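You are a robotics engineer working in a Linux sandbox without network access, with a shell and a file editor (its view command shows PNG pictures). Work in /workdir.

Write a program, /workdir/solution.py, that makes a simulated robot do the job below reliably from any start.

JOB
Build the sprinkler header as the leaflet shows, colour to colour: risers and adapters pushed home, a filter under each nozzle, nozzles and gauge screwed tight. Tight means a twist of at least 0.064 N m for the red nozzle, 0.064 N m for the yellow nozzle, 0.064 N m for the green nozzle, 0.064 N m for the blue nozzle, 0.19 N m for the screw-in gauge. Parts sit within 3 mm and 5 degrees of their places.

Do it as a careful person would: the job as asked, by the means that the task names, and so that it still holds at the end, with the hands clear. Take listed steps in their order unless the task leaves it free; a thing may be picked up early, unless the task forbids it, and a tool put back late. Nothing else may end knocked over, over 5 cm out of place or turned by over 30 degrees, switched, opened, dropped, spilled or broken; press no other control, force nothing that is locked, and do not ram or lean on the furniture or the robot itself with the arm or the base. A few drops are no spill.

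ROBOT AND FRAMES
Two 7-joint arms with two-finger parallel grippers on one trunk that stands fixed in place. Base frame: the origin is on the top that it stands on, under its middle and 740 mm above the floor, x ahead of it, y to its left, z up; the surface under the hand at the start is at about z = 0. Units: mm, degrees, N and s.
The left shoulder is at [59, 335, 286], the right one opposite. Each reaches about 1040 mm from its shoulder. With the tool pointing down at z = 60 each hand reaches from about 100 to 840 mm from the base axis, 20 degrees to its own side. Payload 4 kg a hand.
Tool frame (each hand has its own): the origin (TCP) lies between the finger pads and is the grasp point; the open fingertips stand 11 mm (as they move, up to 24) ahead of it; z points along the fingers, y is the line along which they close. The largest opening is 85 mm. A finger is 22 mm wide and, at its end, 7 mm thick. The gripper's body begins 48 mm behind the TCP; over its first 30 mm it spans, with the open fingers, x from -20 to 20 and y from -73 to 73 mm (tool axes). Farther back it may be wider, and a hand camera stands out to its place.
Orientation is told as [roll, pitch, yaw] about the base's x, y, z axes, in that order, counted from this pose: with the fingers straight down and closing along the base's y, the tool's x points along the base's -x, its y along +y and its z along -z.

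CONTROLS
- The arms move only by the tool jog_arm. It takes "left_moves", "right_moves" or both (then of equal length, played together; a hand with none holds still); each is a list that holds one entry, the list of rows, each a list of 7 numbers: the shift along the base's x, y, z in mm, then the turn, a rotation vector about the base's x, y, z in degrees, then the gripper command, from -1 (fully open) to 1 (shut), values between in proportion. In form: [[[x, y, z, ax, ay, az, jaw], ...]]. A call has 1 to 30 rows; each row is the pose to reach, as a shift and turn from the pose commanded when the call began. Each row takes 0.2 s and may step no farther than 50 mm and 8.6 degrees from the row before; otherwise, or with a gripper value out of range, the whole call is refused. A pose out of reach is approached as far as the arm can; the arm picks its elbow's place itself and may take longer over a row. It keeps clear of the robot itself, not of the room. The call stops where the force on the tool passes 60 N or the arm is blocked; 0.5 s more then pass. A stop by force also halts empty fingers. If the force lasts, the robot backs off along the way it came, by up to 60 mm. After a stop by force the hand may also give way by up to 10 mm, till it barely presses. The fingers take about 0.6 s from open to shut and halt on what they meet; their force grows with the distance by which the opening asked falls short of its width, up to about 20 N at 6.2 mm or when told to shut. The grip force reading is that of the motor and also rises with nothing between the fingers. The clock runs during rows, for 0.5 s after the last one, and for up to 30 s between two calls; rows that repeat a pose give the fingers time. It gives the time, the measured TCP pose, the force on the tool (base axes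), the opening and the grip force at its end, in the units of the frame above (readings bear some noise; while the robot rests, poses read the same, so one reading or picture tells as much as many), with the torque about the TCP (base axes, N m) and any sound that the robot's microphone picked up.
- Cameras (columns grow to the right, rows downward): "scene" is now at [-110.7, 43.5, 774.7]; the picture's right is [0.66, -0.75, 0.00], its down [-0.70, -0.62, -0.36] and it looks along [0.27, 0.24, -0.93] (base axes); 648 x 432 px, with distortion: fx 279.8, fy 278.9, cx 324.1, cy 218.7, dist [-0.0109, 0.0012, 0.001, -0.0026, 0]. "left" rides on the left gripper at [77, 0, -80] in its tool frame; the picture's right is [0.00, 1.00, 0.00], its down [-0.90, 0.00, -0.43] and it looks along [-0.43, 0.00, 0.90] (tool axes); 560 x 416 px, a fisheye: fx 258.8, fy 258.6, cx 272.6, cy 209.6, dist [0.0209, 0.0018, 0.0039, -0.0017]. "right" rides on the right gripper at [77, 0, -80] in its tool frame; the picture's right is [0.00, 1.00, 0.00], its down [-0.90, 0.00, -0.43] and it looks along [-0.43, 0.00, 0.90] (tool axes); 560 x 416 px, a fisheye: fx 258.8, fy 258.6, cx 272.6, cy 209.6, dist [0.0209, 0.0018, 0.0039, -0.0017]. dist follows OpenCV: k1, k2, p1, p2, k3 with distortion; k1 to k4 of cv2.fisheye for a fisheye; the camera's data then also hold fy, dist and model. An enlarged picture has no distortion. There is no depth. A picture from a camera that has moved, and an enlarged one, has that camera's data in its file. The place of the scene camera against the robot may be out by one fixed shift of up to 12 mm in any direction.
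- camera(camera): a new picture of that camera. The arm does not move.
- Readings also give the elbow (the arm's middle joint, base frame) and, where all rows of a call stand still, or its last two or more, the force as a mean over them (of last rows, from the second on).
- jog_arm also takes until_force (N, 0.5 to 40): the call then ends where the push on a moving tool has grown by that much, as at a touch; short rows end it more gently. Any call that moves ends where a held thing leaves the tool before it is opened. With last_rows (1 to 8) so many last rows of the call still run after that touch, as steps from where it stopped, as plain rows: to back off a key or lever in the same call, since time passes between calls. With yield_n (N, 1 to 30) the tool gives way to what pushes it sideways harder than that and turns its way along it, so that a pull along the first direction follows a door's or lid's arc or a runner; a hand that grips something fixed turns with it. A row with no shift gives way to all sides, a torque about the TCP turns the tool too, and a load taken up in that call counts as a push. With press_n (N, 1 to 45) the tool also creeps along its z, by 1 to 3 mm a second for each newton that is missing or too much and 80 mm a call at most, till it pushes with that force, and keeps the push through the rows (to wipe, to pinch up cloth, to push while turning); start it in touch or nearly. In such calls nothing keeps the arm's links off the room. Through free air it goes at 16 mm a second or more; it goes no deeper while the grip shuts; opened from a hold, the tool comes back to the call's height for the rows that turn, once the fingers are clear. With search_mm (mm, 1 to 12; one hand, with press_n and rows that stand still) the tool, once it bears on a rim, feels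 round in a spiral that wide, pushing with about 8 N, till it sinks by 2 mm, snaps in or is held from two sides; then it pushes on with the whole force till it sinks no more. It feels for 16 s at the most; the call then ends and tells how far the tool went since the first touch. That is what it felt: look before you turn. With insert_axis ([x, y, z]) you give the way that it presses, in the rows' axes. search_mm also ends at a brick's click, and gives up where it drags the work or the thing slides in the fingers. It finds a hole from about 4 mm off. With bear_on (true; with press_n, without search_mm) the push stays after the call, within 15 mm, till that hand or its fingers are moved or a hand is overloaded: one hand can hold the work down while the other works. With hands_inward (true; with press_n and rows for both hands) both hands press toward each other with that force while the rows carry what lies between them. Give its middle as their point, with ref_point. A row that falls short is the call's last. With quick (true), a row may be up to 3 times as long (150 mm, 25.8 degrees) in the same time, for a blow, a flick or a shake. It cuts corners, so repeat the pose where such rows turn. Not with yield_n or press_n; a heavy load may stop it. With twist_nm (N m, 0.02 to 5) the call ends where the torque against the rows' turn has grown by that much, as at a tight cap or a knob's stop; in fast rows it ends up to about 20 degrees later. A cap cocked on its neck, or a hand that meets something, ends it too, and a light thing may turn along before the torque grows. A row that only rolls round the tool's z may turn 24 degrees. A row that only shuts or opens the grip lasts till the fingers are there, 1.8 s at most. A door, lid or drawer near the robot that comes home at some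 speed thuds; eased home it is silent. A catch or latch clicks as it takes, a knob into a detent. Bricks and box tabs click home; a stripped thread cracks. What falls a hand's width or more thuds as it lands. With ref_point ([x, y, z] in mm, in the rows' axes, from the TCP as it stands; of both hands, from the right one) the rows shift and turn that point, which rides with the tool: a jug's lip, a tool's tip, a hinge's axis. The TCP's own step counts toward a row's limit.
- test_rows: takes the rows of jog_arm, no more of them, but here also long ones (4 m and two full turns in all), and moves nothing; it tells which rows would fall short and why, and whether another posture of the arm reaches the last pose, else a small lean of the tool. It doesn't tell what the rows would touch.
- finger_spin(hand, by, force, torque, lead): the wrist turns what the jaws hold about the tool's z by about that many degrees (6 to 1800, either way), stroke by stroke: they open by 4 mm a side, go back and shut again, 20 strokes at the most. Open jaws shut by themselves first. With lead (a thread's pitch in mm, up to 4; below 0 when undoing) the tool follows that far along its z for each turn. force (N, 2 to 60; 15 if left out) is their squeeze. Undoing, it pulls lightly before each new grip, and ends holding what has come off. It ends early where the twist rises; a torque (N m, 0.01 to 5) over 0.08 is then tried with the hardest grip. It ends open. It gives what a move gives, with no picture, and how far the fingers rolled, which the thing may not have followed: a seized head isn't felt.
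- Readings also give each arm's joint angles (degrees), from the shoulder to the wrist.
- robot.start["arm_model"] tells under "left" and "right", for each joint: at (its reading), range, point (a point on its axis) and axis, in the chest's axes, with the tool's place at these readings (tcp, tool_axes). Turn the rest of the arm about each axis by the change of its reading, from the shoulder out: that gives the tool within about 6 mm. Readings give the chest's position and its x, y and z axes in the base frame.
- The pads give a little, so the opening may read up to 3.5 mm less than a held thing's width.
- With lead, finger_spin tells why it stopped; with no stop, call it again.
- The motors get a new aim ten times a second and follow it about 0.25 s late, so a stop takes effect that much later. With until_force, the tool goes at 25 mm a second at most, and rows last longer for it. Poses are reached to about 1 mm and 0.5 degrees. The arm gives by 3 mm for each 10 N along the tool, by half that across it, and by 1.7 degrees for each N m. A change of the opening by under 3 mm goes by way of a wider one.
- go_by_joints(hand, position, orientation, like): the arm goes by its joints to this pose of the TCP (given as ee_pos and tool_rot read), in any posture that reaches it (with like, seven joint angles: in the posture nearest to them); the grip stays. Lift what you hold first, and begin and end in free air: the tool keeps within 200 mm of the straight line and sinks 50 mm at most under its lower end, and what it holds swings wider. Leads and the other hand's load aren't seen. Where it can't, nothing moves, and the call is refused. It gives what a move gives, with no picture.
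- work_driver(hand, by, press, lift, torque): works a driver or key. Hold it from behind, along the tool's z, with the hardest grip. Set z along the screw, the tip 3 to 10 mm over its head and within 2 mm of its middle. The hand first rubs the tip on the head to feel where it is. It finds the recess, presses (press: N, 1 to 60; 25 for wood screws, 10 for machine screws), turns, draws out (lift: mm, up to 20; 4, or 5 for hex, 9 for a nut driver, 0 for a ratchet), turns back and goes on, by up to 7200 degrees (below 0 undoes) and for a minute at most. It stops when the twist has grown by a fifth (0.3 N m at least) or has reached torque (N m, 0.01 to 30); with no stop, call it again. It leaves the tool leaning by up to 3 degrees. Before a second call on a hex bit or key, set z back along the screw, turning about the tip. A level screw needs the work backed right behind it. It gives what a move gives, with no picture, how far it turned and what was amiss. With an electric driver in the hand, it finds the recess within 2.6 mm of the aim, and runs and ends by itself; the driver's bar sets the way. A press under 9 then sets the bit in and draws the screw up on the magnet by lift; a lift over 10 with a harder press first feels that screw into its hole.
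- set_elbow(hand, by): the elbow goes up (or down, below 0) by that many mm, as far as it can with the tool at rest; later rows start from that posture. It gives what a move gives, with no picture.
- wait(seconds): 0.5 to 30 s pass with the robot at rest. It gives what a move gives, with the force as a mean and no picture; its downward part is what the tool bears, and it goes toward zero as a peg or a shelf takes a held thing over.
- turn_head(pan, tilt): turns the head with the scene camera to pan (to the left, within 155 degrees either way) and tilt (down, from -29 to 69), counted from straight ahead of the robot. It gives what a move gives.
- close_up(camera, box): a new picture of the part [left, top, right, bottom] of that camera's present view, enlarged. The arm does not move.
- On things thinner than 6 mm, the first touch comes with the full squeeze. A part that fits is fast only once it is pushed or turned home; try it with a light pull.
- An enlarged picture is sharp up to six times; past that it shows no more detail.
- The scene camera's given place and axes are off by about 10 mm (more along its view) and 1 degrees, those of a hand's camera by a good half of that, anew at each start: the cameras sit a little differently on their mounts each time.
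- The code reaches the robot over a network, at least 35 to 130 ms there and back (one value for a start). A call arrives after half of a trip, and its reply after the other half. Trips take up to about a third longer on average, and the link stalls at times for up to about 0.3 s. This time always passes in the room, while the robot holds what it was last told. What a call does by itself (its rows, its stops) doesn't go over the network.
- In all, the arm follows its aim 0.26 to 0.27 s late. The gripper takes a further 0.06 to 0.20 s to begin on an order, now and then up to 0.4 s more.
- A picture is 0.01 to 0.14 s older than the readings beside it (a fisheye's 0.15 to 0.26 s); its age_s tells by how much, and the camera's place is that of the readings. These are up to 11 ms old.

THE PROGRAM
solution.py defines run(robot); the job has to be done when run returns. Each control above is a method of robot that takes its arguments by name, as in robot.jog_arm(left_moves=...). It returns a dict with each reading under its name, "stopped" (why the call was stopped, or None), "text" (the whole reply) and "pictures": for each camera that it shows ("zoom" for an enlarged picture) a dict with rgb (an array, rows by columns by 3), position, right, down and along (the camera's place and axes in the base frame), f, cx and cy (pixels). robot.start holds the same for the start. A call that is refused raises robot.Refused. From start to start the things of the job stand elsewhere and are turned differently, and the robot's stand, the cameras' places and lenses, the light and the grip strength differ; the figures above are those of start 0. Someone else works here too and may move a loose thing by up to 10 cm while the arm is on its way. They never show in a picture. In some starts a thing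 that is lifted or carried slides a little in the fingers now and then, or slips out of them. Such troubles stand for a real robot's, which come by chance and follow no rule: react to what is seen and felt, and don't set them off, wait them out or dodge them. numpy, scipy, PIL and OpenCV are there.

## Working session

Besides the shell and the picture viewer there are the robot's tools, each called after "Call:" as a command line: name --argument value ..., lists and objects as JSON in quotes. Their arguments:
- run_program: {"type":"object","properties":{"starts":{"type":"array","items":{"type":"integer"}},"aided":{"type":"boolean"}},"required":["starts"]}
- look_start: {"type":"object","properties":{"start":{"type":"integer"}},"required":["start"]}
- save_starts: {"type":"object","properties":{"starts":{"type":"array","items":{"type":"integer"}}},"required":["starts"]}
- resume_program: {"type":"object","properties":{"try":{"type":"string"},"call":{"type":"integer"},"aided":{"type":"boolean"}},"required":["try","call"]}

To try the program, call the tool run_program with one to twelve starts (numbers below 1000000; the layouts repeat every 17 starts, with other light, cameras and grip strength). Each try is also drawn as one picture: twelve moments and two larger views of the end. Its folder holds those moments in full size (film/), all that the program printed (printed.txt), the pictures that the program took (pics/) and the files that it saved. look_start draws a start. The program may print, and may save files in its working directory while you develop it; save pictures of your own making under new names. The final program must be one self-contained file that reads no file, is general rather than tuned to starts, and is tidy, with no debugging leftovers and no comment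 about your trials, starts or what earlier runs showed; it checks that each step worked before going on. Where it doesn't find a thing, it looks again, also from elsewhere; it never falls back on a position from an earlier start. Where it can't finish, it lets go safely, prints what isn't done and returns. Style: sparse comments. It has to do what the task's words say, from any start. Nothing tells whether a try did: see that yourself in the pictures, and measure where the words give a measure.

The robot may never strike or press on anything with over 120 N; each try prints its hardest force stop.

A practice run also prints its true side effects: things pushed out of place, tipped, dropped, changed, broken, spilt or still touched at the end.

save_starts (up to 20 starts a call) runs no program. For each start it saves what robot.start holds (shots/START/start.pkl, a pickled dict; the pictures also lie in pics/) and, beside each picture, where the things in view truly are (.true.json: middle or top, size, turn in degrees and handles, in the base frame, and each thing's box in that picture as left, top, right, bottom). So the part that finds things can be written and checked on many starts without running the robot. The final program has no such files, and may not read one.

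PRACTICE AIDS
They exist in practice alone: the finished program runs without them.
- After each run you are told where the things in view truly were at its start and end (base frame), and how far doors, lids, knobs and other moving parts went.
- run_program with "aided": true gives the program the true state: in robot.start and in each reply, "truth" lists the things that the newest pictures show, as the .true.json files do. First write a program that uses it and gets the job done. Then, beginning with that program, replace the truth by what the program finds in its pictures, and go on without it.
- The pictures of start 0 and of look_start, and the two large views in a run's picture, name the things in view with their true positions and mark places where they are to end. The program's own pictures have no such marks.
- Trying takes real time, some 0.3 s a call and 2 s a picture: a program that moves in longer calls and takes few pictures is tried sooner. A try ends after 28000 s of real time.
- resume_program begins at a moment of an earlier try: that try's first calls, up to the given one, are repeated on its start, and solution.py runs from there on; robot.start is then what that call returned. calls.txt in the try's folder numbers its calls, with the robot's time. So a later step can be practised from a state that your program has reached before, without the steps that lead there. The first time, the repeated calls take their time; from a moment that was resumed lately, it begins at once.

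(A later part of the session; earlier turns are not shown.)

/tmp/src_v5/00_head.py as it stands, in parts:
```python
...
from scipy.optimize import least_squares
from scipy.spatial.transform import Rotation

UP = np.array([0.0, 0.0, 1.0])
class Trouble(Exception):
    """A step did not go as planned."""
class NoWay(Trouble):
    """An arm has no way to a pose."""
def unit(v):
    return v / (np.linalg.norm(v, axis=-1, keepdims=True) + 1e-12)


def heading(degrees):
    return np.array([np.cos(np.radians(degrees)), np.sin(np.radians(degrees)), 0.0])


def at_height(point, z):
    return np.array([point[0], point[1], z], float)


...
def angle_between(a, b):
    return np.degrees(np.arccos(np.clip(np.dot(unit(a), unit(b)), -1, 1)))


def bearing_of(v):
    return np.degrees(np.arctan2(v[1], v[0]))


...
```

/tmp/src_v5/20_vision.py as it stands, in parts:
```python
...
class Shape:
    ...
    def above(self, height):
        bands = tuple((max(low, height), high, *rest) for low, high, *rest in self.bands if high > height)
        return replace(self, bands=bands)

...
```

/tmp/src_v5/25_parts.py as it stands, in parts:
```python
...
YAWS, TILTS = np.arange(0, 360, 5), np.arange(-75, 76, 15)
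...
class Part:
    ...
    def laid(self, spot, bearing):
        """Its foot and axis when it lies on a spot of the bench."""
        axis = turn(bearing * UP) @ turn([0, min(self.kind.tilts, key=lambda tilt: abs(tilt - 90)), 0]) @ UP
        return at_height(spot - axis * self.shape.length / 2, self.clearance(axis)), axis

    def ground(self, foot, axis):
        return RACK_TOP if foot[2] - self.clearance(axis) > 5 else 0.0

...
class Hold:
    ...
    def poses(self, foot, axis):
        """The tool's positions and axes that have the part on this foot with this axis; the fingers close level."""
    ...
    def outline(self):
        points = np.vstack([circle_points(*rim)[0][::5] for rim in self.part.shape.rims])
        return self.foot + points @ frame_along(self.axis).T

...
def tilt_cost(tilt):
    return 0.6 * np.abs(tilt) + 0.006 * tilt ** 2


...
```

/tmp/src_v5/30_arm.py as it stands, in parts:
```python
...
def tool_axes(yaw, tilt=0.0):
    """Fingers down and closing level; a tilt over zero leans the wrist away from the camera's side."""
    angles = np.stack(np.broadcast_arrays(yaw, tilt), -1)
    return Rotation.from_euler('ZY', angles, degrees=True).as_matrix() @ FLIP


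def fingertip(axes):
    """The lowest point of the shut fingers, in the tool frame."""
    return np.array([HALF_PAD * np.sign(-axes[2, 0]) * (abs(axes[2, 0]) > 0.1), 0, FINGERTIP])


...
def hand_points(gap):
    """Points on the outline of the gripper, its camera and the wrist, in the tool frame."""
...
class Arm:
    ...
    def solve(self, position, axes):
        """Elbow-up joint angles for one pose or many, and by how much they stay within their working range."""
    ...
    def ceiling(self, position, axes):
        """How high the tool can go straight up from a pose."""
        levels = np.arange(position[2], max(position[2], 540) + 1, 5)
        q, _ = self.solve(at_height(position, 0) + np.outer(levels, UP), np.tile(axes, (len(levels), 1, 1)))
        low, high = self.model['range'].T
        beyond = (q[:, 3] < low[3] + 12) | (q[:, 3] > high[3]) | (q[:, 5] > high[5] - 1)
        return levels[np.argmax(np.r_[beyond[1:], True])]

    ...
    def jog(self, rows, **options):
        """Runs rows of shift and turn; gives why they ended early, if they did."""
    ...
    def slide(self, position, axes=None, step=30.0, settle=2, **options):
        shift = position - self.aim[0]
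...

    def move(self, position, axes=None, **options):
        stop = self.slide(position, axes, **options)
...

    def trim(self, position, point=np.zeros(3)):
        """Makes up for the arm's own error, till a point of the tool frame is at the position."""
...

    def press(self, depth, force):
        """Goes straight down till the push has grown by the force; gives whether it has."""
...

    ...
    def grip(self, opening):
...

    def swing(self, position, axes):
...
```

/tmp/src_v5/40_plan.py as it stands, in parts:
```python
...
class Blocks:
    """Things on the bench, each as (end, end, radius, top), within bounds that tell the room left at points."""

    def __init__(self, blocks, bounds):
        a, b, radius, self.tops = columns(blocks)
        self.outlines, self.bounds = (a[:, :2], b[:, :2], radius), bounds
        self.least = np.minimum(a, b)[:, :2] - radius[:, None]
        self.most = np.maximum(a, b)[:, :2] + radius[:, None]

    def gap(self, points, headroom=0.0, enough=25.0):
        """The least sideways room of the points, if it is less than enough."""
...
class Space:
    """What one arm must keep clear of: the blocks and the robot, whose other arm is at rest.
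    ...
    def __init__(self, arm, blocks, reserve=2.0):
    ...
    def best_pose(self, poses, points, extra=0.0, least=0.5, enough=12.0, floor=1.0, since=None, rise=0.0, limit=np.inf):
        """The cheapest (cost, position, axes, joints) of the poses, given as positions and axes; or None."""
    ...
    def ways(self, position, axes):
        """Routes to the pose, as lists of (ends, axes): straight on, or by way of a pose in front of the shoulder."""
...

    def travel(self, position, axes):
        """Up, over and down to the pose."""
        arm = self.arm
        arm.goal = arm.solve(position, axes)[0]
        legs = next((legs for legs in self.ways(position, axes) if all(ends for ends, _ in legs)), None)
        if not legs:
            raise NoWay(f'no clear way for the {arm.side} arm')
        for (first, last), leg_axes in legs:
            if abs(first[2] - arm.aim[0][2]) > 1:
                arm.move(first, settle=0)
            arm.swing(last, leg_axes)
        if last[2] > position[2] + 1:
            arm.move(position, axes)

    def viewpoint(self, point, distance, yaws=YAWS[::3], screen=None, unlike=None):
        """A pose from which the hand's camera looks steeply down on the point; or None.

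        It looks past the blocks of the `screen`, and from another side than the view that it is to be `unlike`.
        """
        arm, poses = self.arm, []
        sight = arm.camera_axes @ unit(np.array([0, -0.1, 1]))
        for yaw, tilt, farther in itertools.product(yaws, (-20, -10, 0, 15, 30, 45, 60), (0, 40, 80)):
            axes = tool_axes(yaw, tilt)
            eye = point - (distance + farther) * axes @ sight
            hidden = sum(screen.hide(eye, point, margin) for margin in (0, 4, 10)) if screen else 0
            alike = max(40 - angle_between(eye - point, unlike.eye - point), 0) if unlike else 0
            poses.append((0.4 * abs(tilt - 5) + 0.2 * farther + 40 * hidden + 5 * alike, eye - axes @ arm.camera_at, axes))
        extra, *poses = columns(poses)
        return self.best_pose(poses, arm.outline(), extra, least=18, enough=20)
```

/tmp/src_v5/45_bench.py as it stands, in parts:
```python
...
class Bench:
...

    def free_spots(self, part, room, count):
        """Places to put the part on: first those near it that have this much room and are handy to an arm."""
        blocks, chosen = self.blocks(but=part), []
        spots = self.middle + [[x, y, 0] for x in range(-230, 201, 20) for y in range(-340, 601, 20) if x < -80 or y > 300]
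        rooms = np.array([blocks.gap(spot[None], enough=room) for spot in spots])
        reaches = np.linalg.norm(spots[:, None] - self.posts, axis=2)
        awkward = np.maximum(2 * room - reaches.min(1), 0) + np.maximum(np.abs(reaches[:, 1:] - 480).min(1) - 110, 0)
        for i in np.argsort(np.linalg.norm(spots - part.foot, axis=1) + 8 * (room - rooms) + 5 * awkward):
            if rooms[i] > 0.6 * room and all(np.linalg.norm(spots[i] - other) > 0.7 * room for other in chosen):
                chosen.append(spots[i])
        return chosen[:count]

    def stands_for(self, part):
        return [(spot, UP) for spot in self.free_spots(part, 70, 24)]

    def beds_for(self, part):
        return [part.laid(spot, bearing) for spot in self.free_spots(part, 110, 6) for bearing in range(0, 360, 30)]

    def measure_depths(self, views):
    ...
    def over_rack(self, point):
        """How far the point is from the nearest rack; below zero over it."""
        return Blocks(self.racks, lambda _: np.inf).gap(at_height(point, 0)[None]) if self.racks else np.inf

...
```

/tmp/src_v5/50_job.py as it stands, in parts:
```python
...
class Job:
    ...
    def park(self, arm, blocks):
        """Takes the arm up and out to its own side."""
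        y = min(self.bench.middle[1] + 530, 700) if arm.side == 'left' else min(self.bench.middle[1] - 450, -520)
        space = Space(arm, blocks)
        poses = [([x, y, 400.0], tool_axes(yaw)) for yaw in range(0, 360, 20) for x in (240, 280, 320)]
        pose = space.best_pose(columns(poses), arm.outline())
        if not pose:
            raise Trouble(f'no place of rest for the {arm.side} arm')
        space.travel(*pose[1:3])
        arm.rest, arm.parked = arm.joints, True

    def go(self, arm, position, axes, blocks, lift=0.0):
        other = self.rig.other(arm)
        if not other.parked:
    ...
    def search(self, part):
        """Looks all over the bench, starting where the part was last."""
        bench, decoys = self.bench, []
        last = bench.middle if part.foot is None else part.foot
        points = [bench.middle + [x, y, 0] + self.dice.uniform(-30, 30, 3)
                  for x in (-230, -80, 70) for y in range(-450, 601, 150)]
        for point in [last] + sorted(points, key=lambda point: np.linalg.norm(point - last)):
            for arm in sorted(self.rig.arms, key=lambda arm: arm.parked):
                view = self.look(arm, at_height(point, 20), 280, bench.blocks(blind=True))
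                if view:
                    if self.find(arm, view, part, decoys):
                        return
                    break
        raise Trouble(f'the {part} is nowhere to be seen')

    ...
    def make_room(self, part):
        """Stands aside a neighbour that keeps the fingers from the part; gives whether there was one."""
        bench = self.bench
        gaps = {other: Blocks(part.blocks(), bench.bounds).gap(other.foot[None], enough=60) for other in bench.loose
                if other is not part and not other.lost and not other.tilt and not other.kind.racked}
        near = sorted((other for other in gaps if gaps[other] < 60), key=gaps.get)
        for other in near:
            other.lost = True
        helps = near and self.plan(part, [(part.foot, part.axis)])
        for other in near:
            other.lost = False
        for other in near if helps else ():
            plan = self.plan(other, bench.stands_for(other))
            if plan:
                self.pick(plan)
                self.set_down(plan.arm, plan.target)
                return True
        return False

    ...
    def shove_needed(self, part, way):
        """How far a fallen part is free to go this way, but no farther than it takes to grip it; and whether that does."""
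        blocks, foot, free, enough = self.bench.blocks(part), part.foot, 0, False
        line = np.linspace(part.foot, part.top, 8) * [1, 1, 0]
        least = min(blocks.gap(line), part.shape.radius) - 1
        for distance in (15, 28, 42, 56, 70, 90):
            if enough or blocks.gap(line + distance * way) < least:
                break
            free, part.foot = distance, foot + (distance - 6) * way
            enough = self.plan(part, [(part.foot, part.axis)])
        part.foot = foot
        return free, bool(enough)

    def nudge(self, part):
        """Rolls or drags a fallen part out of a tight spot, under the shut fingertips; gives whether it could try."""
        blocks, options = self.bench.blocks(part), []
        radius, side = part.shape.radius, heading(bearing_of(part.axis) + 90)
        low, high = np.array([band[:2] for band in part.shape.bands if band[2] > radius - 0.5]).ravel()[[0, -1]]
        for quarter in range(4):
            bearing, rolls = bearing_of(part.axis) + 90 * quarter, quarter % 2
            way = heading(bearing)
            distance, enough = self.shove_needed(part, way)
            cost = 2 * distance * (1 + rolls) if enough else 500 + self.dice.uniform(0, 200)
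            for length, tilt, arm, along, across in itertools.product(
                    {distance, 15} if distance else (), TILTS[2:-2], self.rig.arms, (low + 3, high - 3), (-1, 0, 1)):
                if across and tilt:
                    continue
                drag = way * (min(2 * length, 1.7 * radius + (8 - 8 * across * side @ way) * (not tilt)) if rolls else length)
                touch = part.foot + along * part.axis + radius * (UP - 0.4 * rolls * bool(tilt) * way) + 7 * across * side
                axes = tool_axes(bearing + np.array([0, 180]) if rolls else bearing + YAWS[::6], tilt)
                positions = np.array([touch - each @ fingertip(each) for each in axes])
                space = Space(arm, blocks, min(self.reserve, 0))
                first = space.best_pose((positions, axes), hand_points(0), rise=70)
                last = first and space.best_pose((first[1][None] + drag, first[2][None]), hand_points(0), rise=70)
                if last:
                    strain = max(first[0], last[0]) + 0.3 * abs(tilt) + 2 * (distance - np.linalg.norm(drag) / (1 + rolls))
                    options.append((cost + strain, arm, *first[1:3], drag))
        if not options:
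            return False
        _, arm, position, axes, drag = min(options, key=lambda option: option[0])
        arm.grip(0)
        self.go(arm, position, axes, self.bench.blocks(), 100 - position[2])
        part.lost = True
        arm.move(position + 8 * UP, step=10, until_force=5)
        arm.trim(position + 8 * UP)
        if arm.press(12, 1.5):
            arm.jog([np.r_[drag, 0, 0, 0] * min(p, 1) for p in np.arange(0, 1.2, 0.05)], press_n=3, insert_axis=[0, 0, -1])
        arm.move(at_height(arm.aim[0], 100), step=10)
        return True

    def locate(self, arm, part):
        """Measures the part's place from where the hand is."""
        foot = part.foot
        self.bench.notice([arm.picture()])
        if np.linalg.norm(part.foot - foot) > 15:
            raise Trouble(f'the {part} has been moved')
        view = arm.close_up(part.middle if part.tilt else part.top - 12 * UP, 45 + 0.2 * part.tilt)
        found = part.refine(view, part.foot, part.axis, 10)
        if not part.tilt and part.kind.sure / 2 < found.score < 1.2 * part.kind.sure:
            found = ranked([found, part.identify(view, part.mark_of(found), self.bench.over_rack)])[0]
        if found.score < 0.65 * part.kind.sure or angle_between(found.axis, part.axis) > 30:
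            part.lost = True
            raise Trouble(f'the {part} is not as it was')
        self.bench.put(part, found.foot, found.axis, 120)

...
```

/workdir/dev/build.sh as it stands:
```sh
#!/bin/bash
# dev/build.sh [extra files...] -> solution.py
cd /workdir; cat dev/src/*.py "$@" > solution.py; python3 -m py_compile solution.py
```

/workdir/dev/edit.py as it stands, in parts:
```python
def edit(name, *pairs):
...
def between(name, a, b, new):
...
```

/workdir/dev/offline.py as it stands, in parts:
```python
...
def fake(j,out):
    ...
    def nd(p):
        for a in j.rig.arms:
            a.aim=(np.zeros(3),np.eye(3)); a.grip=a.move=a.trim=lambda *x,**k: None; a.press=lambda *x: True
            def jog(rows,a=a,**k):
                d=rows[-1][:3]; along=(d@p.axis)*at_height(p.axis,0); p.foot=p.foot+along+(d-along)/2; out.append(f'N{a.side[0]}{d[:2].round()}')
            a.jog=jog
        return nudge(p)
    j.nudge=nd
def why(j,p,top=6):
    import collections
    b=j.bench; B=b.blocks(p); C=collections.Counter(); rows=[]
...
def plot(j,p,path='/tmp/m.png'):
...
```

```bash
cd /workdir; cat > /tmp/e1.py <<'E'
exec(open('/workdir/dev/edit.py').read())
between('40_plan.py','    def travel(self','    def viewpoint(self','''    def travel(self, position, axes):
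        """Up, over and down to the pose; where the robot refuses one way, by the next."""
        arm = self.arm
        arm.goal = arm.solve(position, axes)[0]
        for refused in range(4):
            clear = (legs for legs in self.ways(position, axes) if all(ends for ends, _ in legs))
            legs = next(itertools.islice(clear, refused, None), None)
            if not legs:
                break
            with suppress(NoWay):
                for (first, last), leg_axes in legs:
                    if abs(first[2] - arm.aim[0][2]) > 1:
                        arm.move(first, settle=0)
                    arm.swing(last, leg_axes)
                if last[2] > position[2] + 1:
                    arm.move(position, axes)
                return
        raise NoWay(f'no clear way for the {arm.side} arm')

    def stroke(self, position, axes, way, length):
        """How far the shut hand is free to go this way from a pose, and the greatest cost of its poses."""
        free = worst = 0.0
        for distance in np.linspace(0, length, int(length / 15) + 2):
            pose = self.best_pose((position[None] + distance * way, axes[None]), hand_points(0), rise=70)
            if not pose:
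                break
            free, worst = distance, max(worst, pose[0])
        return free, worst

''')
edit('50_job.py',('''        space.travel(*pose[1:3])
        arm.rest''','''        try:
            space.travel(*pose[1:3])
        except NoWay as reason:
            raise Trouble(f'cannot make room: {reason}')
        arm.rest'''),
('''        bench, decoys = self.bench, []
''','''        bench, decoys = self.bench, []
        for arm in self.rig.arms:
            if not arm.parked and arm.ceiling(*arm.aim) < 260:
                self.park(arm, bench.blocks())
'''),
('(15, 28, 42, 56, 70, 90):','(15, 28, 42, 56, 70, 90, 130, 180):'))
between('50_job.py','    def nudge(self','    def locate(self','''    def nudge(self, part):
        """Pushes or rolls a fallen part out of a tight spot with the shut fingertips; gives whether it could try."""
        blocks, options = self.bench.blocks(part), []
        for quarter in range(4):
            way = heading(bearing_of(part.axis) + 90 * quarter)
            distance, enough = self.shove_needed(part, way)
            cost = 2 * distance if enough else 800 + self.dice.uniform(0, 200)
            for (position, axes, rate, idle, most), arm in itertools.product(shoves(part, way), self.rig.arms):
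                space = Space(arm, blocks, min(self.reserve, 0))
                length, strain = space.stroke(position, axes, way, idle + min(distance, most) / rate)
                gain = rate * (length - idle)
                if gain > 5:
                    options.append((cost + strain + tilt_cost(angle_between(axes[:, 2], -UP)) / 2 + 60 * distance / gain,
                                    arm, position, axes, length * way, rate < 1))
        if not options:
            return False
        _, arm, position, axes, drag, rolls = min(options, key=lambda option: option[0])
        arm.grip(0)
        self.go(arm, position, axes, self.bench.blocks(), 100 - position[2])
        part.lost = True
        arm.move(position + 8 * UP, step=10, until_force=5)
        arm.trim(position + 8 * UP)
        touches = arm.press(12 if rolls else 8, 1.5)
        if not rolls:
            arm.slide(arm.aim[0] + drag, step=5, until_force=8)
        elif touches:
            arm.jog([np.r_[drag, 0, 0, 0] * min(p, 1) for p in np.arange(0, 1.2, 0.05)], press_n=3, insert_axis=[0, 0, -1])
        arm.move(at_height(arm.aim[0], 100), step=10)
        return True

''')
s=open('/workdir/dev/src/25_parts.py').read().rstrip('\n')
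open('/workdir/dev/src/25_parts.py','w').write(s+'''


def shoves(part, way):
    """Poses from which the shut fingertips push a fallen part this way from behind, or roll it from above.

    With each go the part's speed as a share of the hand's, the hand's idle run and how far the part can be taken.
    """
    radius, bearing = part.shape.radius, bearing_of(way)
    own, back = Blocks(part.blocks(), lambda _: np.inf), min((part.outline() - part.middle) @ way)
    for yaw, tilt in itertools.product(bearing + np.arange(0, 360, 90), TILTS[2:-2]):
        axes = tool_axes(yaw, tilt)
        behind = at_height(part.middle + back * way, part.ground(part.foot, part.axis) + 3) - axes @ fingertip(axes)
        for idle in range(10, 40, 4):
            if own.gap(behind - idle * way + hand_points(0) @ axes.T, 3) > 2:
                yield behind - idle * way, axes, 1.0, 4.0 + idle / 4, np.inf
                break
    low, high = np.array([band[:2] for band in part.shape.bands if band[2] > radius - 0.5]).ravel()[[0, -1]]
    rollable = abs(way @ part.axis) < 0.5 and part.tilt < 180
    for yaw, tilt, along in itertools.product((bearing, bearing + 180), TILTS[2:-2], (low + 3, high - 3) * rollable):
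        axes = tool_axes(yaw, tilt)
        for lag in (0.4 * radius,) if tilt else (-7, 0, 7):
            touch = part.foot + along * part.axis + radius * UP - lag * way
            yield touch - axes @ fingertip(axes), axes, 0.5, 0.0, 0.85 * radius + (4 + lag) * (not tilt)


''')
E
python3 /tmp/e1.py; grep -n "rims\|def circle_points" -A3 dev/src/20_vision.py | head -50; cat dev/lytest.py
```

```text
3:def circle_points(z, radius, sense=1):
4-    a = sense * np.linspace(0, 2 * np.pi, int(radius * 3) + 14, endpoint=False)
5-    step = sense * 2 * np.pi * radius / len(a)
6-    return np.c_[radius * np.cos(a), radius * np.sin(a), z + 0 * a], step * np.c_[-np.sin(a), np.cos(a), 0 * a]
--
26:    def rims(self):
27-        return {(z, radius) for low, high, radius, _ in self.bands for z in (low, high)}
28-
29-    def above(self, height):
--
53:        points, steps = map(list, zip(*(circle_points(*rim) for rim in self.rims)))
54-        for (low, high, radius, _), side in itertools.product(self.bands, (-1, 1)):
55-            if np.hypot(*eye[:2]) > radius:
56-                a = np.arctan2(eye[1], eye[0]) + side * np.arccos(radius / np.hypot(*eye[:2]))
exec(open('/workdir/dev/offline.py').read())
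rng=np.random.default_rng(int(sys.argv[1])); res={}
for it in range(int(sys.argv[2])):
    n=int(rng.integers(17)); n=2 if n==12 else n; j=world(n); b=j.bench; b.depths[:]=np.where(abs(b.strips)<300,rng.choice([110,130,160]),250); k=int(rng.integers(17)); t=time.time()
    for name,col,o in STEPS[:k]:
        p=b.loose_part(name,col); b.loose.remove(p); b.mount(p,o)
    name,col,o=STEPS[k]; p=b.loose_part(name,col); src=p.foot; seat=b.seat(name,o)
    tilt=rng.choice([x for x in p.kind.tilts if 0<x<180]) if rng.random()<.9 or name=='riser' else 180
    while 1:
        c=at_height(src+rng.random()*(seat-src),0)+[*rng.normal(0,50,2),0]; ax=turn([0,0,rng.uniform(0,360)])@turn([0,tilt,0])@UP
        p.axis=ax; p.foot=at_height(c-ax*p.shape.length/2,p.clearance(ax))
        pts=np.linspace(p.foot,p.top,8)*[1,1,0]
        if b.blocks(p).gap(pts,0,100)>p.shape.radius and min(np.hypot(*(pts-a.shoulder)[:,:2].T).min() for a in j.rig.arms)>46+p.shape.radius and np.hypot(*pts[:,:2].T).min()>48+p.shape.radius: break
    if len(sys.argv)>3 and str(it) not in sys.argv[3:]: continue
    head=f'{it} L{n} {p} {tilt} {(c-b.middle)[:2].round()} abs{c[:2].round()} b{round(bearing_of(ax))} room {b.blocks(p).gap(pts,0,100)-p.shape.radius:.0f}'
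    if len(sys.argv)>3 and os.environ.get("WHY"): print(head); why(j,p); continue
    out=[]; fake(j,out); pl=j.prepare(p,o)
    print(head,' '.join(out),desc(pl) if pl else 'NONE','%.0fs'%(time.time()-t),flush=True)
```

```bash
cd /workdir; cat > /tmp/e1.py <<'E'
exec(open('/workdir/dev/edit.py').read())
between('25_parts.py','    radius, bearing = part.shape.radius, bearing_of(way)','    low, high = np.array([band[:2] for band in part.shape.bands if','''    radius, bearing, own = part.shape.radius, bearing_of(way), Blocks(part.blocks())
    for yaw, tilt in itertools.product(bearing + np.arange(0, 360, 90), TILTS[2:-2]):
        axes = tool_axes(yaw, tilt)
        position = at_height(part.middle, part.ground(part.foot, part.axis) + 3) - axes @ fingertip(axes)
        while own.gap(position + hand_points(0) @ axes.T, 3) < 2:
            position -= 3 * way
        yield position, axes, 1.0, 4 + radius * abs(way @ part.axis) + 0.3 * abs(tilt), np.inf
''')
edit('40_plan.py',('def __init__(self, blocks, bounds):','def __init__(self, blocks, bounds=lambda points: np.inf):'))
edit('45_bench.py',('Blocks(self.racks, lambda _: np.inf)','Blocks(self.racks)'))
edit('50_job.py',('Blocks(part.blocks(), bench.bounds).gap(other','Blocks(part.blocks()).gap(other'))
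s=open('/workdir/dev/offline.py').read()
s=s.replace('''            a.jog=jog
''','''            a.jog=jog
            def slide(x,a=a,**k):
                d=x-a.aim[0]; d=d-unit(d)*(3+p.shape.radius*abs(unit(d)@p.axis)); p.foot=p.foot+d; out.append(f'P{a.side[0]}{d[:2].round()}')
            a.slide=slide
''')
open('/workdir/dev/offline.py','w').write(s)
E
python3 /tmp/e1.py; export OMP_NUM_THREADS=1; (timeout 500 python3 dev/lytest.py 1 25 > /tmp/l1.txt 2>&1 & timeout 500 python3 dev/lytest.py 2 25 > /tmp/l2.txt 2>&1; wait); cat /tmp/l1.txt /tmp/l2.txt | cut -c1-220
```

```text
0 L8 filter 85.5 [  47. -125.] abs[297. -45.] b-62 room 17 l+56(158)>S[-110 -280] l 2s
1 L16 yellow adapter 90 [-65.  52.] abs[185. 432.] b119 room 5 l+60(152)>S[-10 320] l 1s
2 L7 yellow riser 87.5 [-95.   5.] abs[155. -15.] b100 room 6 l-103(126)>L[130 540] l+88(162)>S[150 560] l 9s
3 L5 yellow riser 87.5 [ 73. 121.] abs[373. 451.] b-80 room 33 l-4(84)>S[ 30 320] l+43(127)>S[130 320] l 9s
Traceback (most recent call last):
  File "/workdir/dev/lytest.py", line 17, in <module>
    out=[]; fake(j,out); pl=j.prepare(p,o)
                            ~~~~~~~~~^^^^^
  File "<string>", line 1602, in prepare
  File "<string>", line 41, in nd
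  File "<string>", line 1651, in nudge
  File "<string>", line 752, in shoves
TypeError: can't multiply sequence by non-int of type 'numpy.bool'
0 L14 red riser 87.5 [-168.  238.] abs[82. 18.] b152 room 23 pan-63 l-103(129)>L[ 30 340] r-58(146)>S[-50 460] l-20(72) 19s
1 L5 filter 180 [ 103. -100.] abs[403. 230.] b39 room 0  NONE 21s
Traceback (most recent call last):
  File "/workdir/dev/lytest.py", line 17, in <module>
    out=[]; fake(j,out); pl=j.prepare(p,o)
                            ~~~~~~~~~^^^^^
  File "<string>", line 1602, in prepare
  File "<string>", line 41, in nd
  File "<string>", line 1651, in nudge
  File "<string>", line 752, in shoves
TypeError: can't multiply sequence by non-int of type 'numpy.bool'
```

```bash
cd /workdir; cat > /tmp/e1.py <<'E'
exec(open('/workdir/dev/edit.py').read())
edit('25_parts.py',('''    low, high = np.array([band[:2] for band in part.shape.bands if band[2] > radius - 0.5]).ravel()[[0, -1]]
    rollable = abs(way @ part.axis) < 0.5 and part.tilt < 180
''','''    if abs(way @ part.axis) > 0.5 or part.tilt == 180:
        return
    low, high = np.array([band[:2] for band in part.shape.bands if band[2] > radius - 0.5]).ravel()[[0, -1]]
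'''),('(low + 3, high - 3) * rollable)','(low + 3, high - 3))'))
E
python3 /tmp/e1.py; export OMP_NUM_THREADS=1; (timeout 500 python3 dev/lytest.py 1 30 > /tmp/l1.txt 2>&1 & timeout 500 python3 dev/lytest.py 2 30 > /tmp/l2.txt 2>&1; wait); cat /tmp/l1.txt /tmp/l2.txt | cut -c1-220
```

```text
0 L8 filter 85.5 [  47. -125.] abs[297. -45.] b-62 room 17 l+56(158)>S[-110 -280] l 2s
1 L16 yellow adapter 90 [-65.  52.] abs[185. 432.] b119 room 5 l+60(152)>S[-10 320] l 1s
2 L7 yellow riser 87.5 [-95.   5.] abs[155. -15.] b100 room 6 l-103(126)>L[130 540] l+88(162)>S[150 560] l 9s
3 L5 yellow riser 87.5 [ 73. 121.] abs[373. 451.] b-80 room 33 l-4(84)>S[ 30 320] l+43(127)>S[130 320] l 10s
4 L6 red nozzle 90 [-39.  31.] abs[211. 111.] b-58 room 3  NONE 26s
5 L15 blue adapter 90 [-62. -65.] abs[ 188. -185.] b-114 room 3 lE(120)>L[-130  240] r+60(129)>S[-150  220] r 18s
6 L2 yellow nozzle 90 [77. -7.] abs[327.  73.] b-50 room 40 l+90>L[130 440] l+60(135)>S[170 340] l 30s
7 L3 yellow nozzle 90 [-91.  -6.] abs[159. 274.] b174 room 49 lE(111)>L[ 90 320] l+60(124)>S[ 70 320] l 7s
8 L5 red nozzle 90 [-91. -52.] abs[209. 278.] b-63 room 56 Pr[14.  7.] Pr[14.  7.] Nr[-13.  -7.] Pr[  7. -14.] Pr[18.  9.] NONE 312s
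9 L7 yellow riser 87.5 [ 41. 284.] abs[291. 264.] b-75 room 11 r+88(157)>S[-210  200] r-10(76) 5s
10 L9 red adapter 90 [-114.   54.] abs[136. 134.] b-17 room 4 rE(98)>L[-130 -240] l-45(125)>S[-150 -240] l 19s
11 L14 yellow riser 87.5 [-55. 294.] abs[195.  74.] b48 room 5 l+43(121)>S[-10 320] l 5s
12 L0 green adapter 90 [-75.  -4.] abs[225. 226.] b-17 room 17 r-90(81)>L[-110 -180] r+45(143)>S[-130 -160] r 30s
0 L14 red riser 87.5 [-168.  238.] abs[82. 18.] b152 room 23 pan-63 l-103(129)>L[ 30 340] r-58(146)>S[-50 460] l-20(72) 18s
1 L5 filter 180 [ 103. -100.] abs[403. 230.] b39 room 0  NONE 21s
2 L8 blue nozzle 90 [  49. -104.] abs[299. -24.] b146 room 9  NONE 26s
3 L3 blue adapter 90 [ -76. -124.] abs[174. 156.] b122 room 11 r>S[-130 -200] rE(92)>L[-130 -120] l+60(143)>S[ 70 320] l 113s
4 L13 gauge 54 [  78. -130.] abs[328. -50.] b21 room 16 l-54(109)>S[-150 -200] r-10(86) 6s
5 L11 blue nozzle 90 [-107.   74.] abs[143. 154.] b-119 room 71 r-75(79)>L[-210   80] r+60(164)>S[ 90 500] l 52s
6 L9 green nozzle 90 [  17. -253.] abs[ 267. -173.] b139 room 19 lE>L[-130 -240] l+60(177)>S[-130 -260] l 29s
7 L8 filter 85.5 [  71. -139.] abs[321. -59.] b-42 room 37 lE>L[-110 -220] l+56(132)>S[-210 -260] l+4(77) 19s
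8 L13 filter 85.5 [  11. -266.] abs[ 261. -186.] b38 room 4 lE(119)>L[-130 -240] l+71(153)>S[-170 -220] l 15s
9 L9 gauge 90 [  73. -257.] abs[ 323. -177.] b55 room 4 l-90>L[-130 -240] l-45(127)>S[-150 -240] l-4(89) 18s
10 L2 yellow nozzle 90 [-95.  11.] abs[155.  91.] b40 room 19 r-75(83)>L[-210   80] r+60(153)>S[130 460] l 26s
11 L11 green riser 87.5 [-42. 401.] abs[208. 481.] b177 room 38 l-103>L[130 440] l+43(122)>S[170 420] l 10s
12 L2 filter 85.5 [-112. -314.] abs[ 138. -234.] b57 room 10 Pr[14. 21.] lE(103)>L[ -90 -220] l+56(132)>S[-210 -220] l-10(87) 40s
13 L8 blue riser 87.5 [ 52. 244.] abs[302. 324.] b-38 room 7 r-58(143)>S[130 460] l 4s
14 L0 red nozzle 90 [-181.   52.] abs[119. 282.] b124 room 88 l-135(188)>L[ 70 320] l+60(163)>S[ 70 340] l 17s
15 L16 blue adapter 90 [-58. 172.] abs[192. 552.] b-67 room 15 l-105>L[ 30 340] l+45(114)>S[ 50 380] l 8s
16 L8 gauge 54 [ 116. -140.] abs[366. -60.] b-132 room 12 l+24(78)>S[ -90 -220] r-10(84) 3s
```

```bash
cd /workdir; export OMP_NUM_THREADS=1; WHY=1 python3 dev/lytest.py 1 30 4 8 2>&1 | cut -c1-200;  WHY=1 python3 dev/lytest.py 2 30 1 2 2>&1 | cut -c1-200; cat > /tmp/p8.py <<'E'
import sys; sys.argv=['x','1','30','8']
s=open('/workdir/dev/lytest.py').read().replace('    if len(sys.argv)>3 and os.environ','    cv2.imwrite("/tmp/m.png",cv2.resize(plot(j,p),None,fx=.6,fy=.6)); break\n    if len(sys.argv)>3 and os.environ')
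exec(s)
E
python3 /tmp/p8.py
```

```text
4 L6 red nozzle 90 [-39.  31.] abs[211. 111.] b-58 room 3
{'bench': 1202, 'floor': 2312, 'ik': 7} 87 ok 0
    l E 13 7.0 tilt 15 bench -2.9 ik 7 robot 36 [ 73  33   0 138  50  19  26]
    r E 13 7.0 tilt 15 bench -2.9 ik 9 robot 36 [ 79  39   0 115  36  19 100]
    l E 13 7.0 tilt 15 bench -3.1 ik 7 robot 35 [ 73  32   0 138  47  20  29]
    r E 13 7.0 tilt 15 bench -3.1 ik 9 robot 35 [ 79  39   0 115  35  19 102]
    l E 13 7.0 tilt 15 bench -3.1 ik 7 robot 35 [ 73  32   0 138  47  20  29]
    r E 13 7.0 tilt 15 bench -3.1 ik 9 robot 35 [ 79  39   0 115  35  19 102]
8 L5 red nozzle 90 [-91. -52.] abs[209. 278.] b-63 room 56
{'ik': 328, 'floor': 2312, 'bench': 484} 484 ok 43
    r 90 8 14.0 tilt 0 bench 12.7 ik 27 robot 39 [  76   59    0   62    0   58 -139]
    r 90 8 7.0 tilt 0 bench 12.7 ik 27 robot 34 [  76   59    0   62    0   58 -139]
    r 90 13 14.0 tilt 0 bench 12.5 ik 27 robot 42 [  76   59    0   64    0   58 -139]
    r 90 13 7.0 tilt 0 bench 12.5 ik 27 robot 37 [  76   59    0   64    0   58 -139]
    r 90 4 14.0 tilt 0 bench 12.4 ik 26 robot 37 [  77   60    0   61    0   59 -140]
    r 90 4 7.0 tilt 0 bench 12.4 ik 26 robot 30 [  77   60    0   61    0   59 -140]
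1 L5 filter 180 [ 103. -100.] abs[403. 230.] b39 room 0
{'floor': 6336, 'bench': 1656, 'ik': 4} 68 ok 0
    l -165 10 7.0 tilt 15 bench -3.0 ik 12 robot 130 [  31   34    0  128   44   22 -123]
    r -165 10 7.0 tilt 15 bench -3.0 ik 24 robot 130 [ 60  52   0  80   5  34 -13]
    l -165 10 7.0 tilt 15 bench -3.0 ik 1 robot 130 [  5  31   0 137 -83  11 127]
    r -165 10 7.0 tilt 15 bench -3.0 ik 18 robot 114 [  66   69    0   38   14   79 -119]
    l -165 10 7.0 tilt 15 bench -3.0 ik 12 robot 130 [  31   34    0  128   44   22 -123]
    r -165 10 7.0 tilt 15 bench -3.0 ik 24 robot 130 [ 60  52   0  80   5  34 -13]
2 L8 blue nozzle 90 [  49. -104.] abs[299. -24.] b146 room 9
{'bench': 1240, 'floor': 2312} 56 ok 0
    l E 13 7.0 tilt 30 bench -0.6 ik 22 robot 39 [ 33  43   0 117 -59  36 144]
    l E 13 7.0 tilt 30 bench -0.7 ik 22 robot 40 [ 34  43   0 117 -60  35 144]
    l E 13 7.0 tilt 30 bench -0.7 ik 23 robot 41 [ 34  43   0 117 -59  36 143]
    l E 13 14.0 tilt 30 bench -1.2 ik 22 robot 39 [ 33  43   0 117 -59  36 144]
    l E 13 7.0 tilt 30 bench -1.2 ik 22 robot 38 [ 33  43   0 117 -59  36 144]
    l E 13 7.0 tilt 30 bench -1.2 ik 22 robot 38 [ 33  43   0 117 -59  36 144]
```

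View /tmp/m.png

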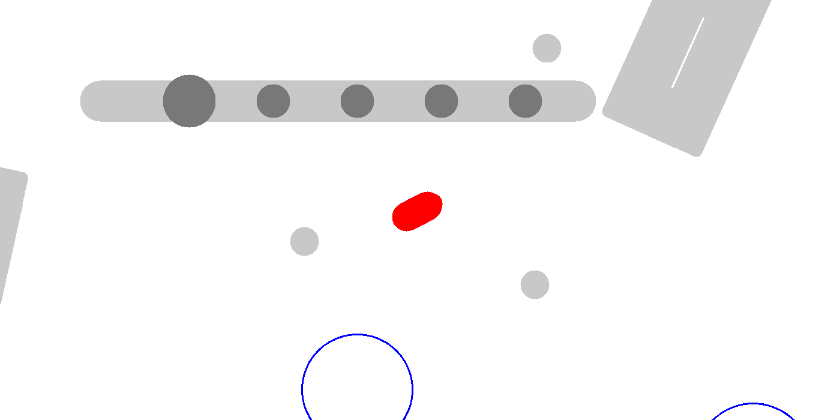

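```bash
cd /workdir; cat > /tmp/e1.py <<'E'
exec(open('/workdir/dev/edit.py').read())
edit('45_bench.py',('''    def free_spots(self, part, room, count):
        """Places to put the part on: first those near it that have this much room and are handy to an arm."""''',
'''    def free_spots(self, part, room, count, shoulders):
        """Places to put the part on: first those near it that have this much room and are handy to one of the shoulders."""'''),
('''        reaches = np.linalg.norm(spots[:, None] - self.posts, axis=2)
        awkward = np.maximum(2 * room - reaches.min(1), 0) + np.maximum(np.abs(reaches[:, 1:] - 480).min(1) - 110, 0)
''','''        awkward = (np.maximum(2 * room - cdist(spots, self.posts).min(1), 0)
                   + np.maximum(np.abs(cdist(spots, shoulders) - 480).min(1) - 110, 0))
'''),
('self.free_spots(part, 70, 24)]','self.free_spots(part, 70, 24, self.posts[1:])]'),
('''        return [part.laid(spot, bearing) for spot in self.free_spots(part, 110, 6) for bearing in range(0, 360, 30)]
''','''        spots = np.unique([spot for post in self.posts[1:] for spot in self.free_spots(part, 110, 4, [post])], axis=0)
        return [part.laid(spot, bearing) for spot in sorted(spots, key=lambda spot: np.linalg.norm(spot - part.foot))
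                for bearing in range(0, 360, 30)]
'''))
edit('00_head.py',('from scipy.spatial.transform','from scipy.spatial.distance import cdist\nfrom scipy.spatial.transform'))
E
python3 /tmp/e1.py; export OMP_NUM_THREADS=1; cp /tmp/l1.txt /tmp/l1a.txt; cp /tmp/l2.txt /tmp/l2a.txt; (timeout 560 python3 dev/lytest.py 1 30 > /tmp/l1.txt 2>&1 & timeout 560 python3 dev/lytest.py 2 30 > /tmp/l2.txt 2>&1; wait); cat /tmp/l1.txt /tmp/l2.txt | cut -c1-220
```

```text
0 L8 filter 85.5 [  47. -125.] abs[297. -45.] b-62 room 17 l+56(158)>S[-110 -280] l 2s
1 L16 yellow adapter 90 [-65.  52.] abs[185. 432.] b119 room 5 l+60(152)>S[-10 320] l 1s
2 L7 yellow riser 87.5 [-95.   5.] abs[155. -15.] b100 room 6 l-103(132)>L[110 320] l+43(118)>S[170 380] l 17s
3 L5 yellow riser 87.5 [ 73. 121.] abs[373. 451.] b-80 room 33 l-4(84)>S[ 30 320] l+43(127)>S[130 320] l 10s
4 L6 red nozzle 90 [-39.  31.] abs[211. 111.] b-58 room 3  NONE 24s
5 L15 blue adapter 90 [-62. -65.] abs[ 188. -185.] b-114 room 3 lE(133)>L[150 580] l+75(169)>S[150 600] l 31s
6 L2 yellow nozzle 90 [77. -7.] abs[327.  73.] b-50 room 40 l+90>L[150 360] l+60(128)>S[170 340] l 35s
7 L3 yellow nozzle 90 [-91.  -6.] abs[159. 274.] b174 room 49 lE(126)>L[ 90 320] l+60(124)>S[ 70 320] l 14s
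8 L5 red nozzle 90 [-91. -52.] abs[209. 278.] b-63 room 56 r+90>L[-150 -260] r-45(127)>S[-130 -300] l 24s
9 L7 yellow riser 87.5 [ 41. 284.] abs[291. 264.] b-75 room 11 r+88(157)>S[-210  200] r-10(76) 5s
10 L9 red adapter 90 [-114.   54.] abs[136. 134.] b-17 room 4 rE(103)>L[-130 -240] l-45(125)>S[-150 -240] l 34s
11 L14 yellow riser 87.5 [-55. 294.] abs[195.  74.] b48 room 5 l+43(121)>S[-10 320] l 6s
12 L0 green adapter 90 [-75.  -4.] abs[225. 226.] b-17 room 17 r-90>L[-150 -100] l+75(185)>S[ 70 320] l 18s
13 L2 red nozzle 90 [ -74. -121.] abs[176. -41.] b94 room 44 lE(122)>L[130 440] r-45(129)>S[130 460] l 31s
14 L11 filter 85.5 [ -31. -258.] abs[ 219. -178.] b12 room 2 lEt(175)>L[-150 -260] l+71(140)>S[-210 -260] l+4(75) 16s
15 L4 green adapter 90 [-155.   74.] abs[145. 404.] b29 room 34 l+60(110)>L[-190  380] l+60(118)>S[-210  380] l 14s
16 L3 yellow adapter 90 [-123.   -9.] abs[127. 271.] b-89 room 46 l+45(146)>S[ 70 320] l 1s
17 L7 red adapter 90 [-136.  227.] abs[114. 207.] b41 room 11 rE(122)>L[110 320] r+60(134)>S[130 560] l 26s
18 L15 blue nozzle 90 [-114. -214.] abs[ 136. -334.] b-128 room 79 Nr[ 16. -12.] Nr[ 16. -12.] rE(137)>L[-130  240] r+60(132)>S[-150  240] r 140s
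19 L1 blue nozzle 90 [ -72. -128.] abs[178. -48.] b20 room 31 l-90(79)>L[-130 -220] l-45(137)>S[-150 -220] l 17s
0 L14 red riser 87.5 [-168.  238.] abs[82. 18.] b152 room 23 pan-63 l-103(129)>L[ 30 340] r-58(146)>S[-50 460] l-20(72) 18s
1 L5 filter 180 [ 103. -100.] abs[403. 230.] b39 room 0  NONE 21s
2 L8 blue nozzle 90 [  49. -104.] abs[299. -24.] b146 room 9  NONE 26s
3 L3 blue adapter 90 [ -76. -124.] abs[174. 156.] b122 room 11 r>S[-130 -200] rE(81)>L[-130 -120] l+60(143)>S[ 70 320] l 159s
4 L13 gauge 54 [  78. -130.] abs[328. -50.] b21 room 16 l-54(109)>S[-150 -200] r-10(86) 6s
5 L11 blue nozzle 90 [-107.   74.] abs[143. 154.] b-119 room 71 r-75(85)>L[-210   80] r+60(164)>S[ 90 500] l 52s
6 L9 green nozzle 90 [  17. -253.] abs[ 267. -173.] b139 room 19 lE>L[-130 -240] l+60(177)>S[-130 -260] l 28s
7 L8 filter 85.5 [  71. -139.] abs[321. -59.] b-42 room 37 lE>L[-110 -220] l+56(132)>S[-210 -260] l+4(77) 20s
8 L13 filter 85.5 [  11. -266.] abs[ 261. -186.] b38 room 4 lE(119)>L[-130 -240] l+71(153)>S[-170 -220] l 15s
9 L9 gauge 90 [  73. -257.] abs[ 323. -177.] b55 room 4 l-90>L[ -90 -220] l+60(135)>S[-150 -180] l-4(88) 23s
10 L2 yellow nozzle 90 [-95.  11.] abs[155.  91.] b40 room 19 r-75(82)>L[-210   80] r+60(153)>S[130 460] l 33s
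11 L11 green riser 87.5 [-42. 401.] abs[208. 481.] b177 room 38 l-103>L[130 440] l+43(122)>S[170 420] l 8s
12 L2 filter 85.5 [-112. -314.] abs[ 138. -234.] b57 room 10 Pr[14. 21.] lE(105)>L[ -90 -220] l+56(132)>S[-210 -220] l-10(87) 39s
13 L8 blue riser 87.5 [ 52. 244.] abs[302. 324.] b-38 room 7 r-58(143)>S[130 460] l 5s
14 L0 red nozzle 90 [-181.   52.] abs[119. 282.] b124 room 88 l-135(197)>L[ 70 320] l+60(163)>S[ 70 340] l 26s
15 L16 blue adapter 90 [-58. 172.] abs[192. 552.] b-67 room 15 l-105>L[ 30 340] l+45(114)>S[ 50 380] l 8s
16 L8 gauge 54 [ 116. -140.] abs[366. -60.] b-132 room 12 l+24(78)>S[ -90 -220] r-10(84) 3s
```

```bash
cd /workdir; dev/build.sh dev/tail.py
```

```text
(no output)
```

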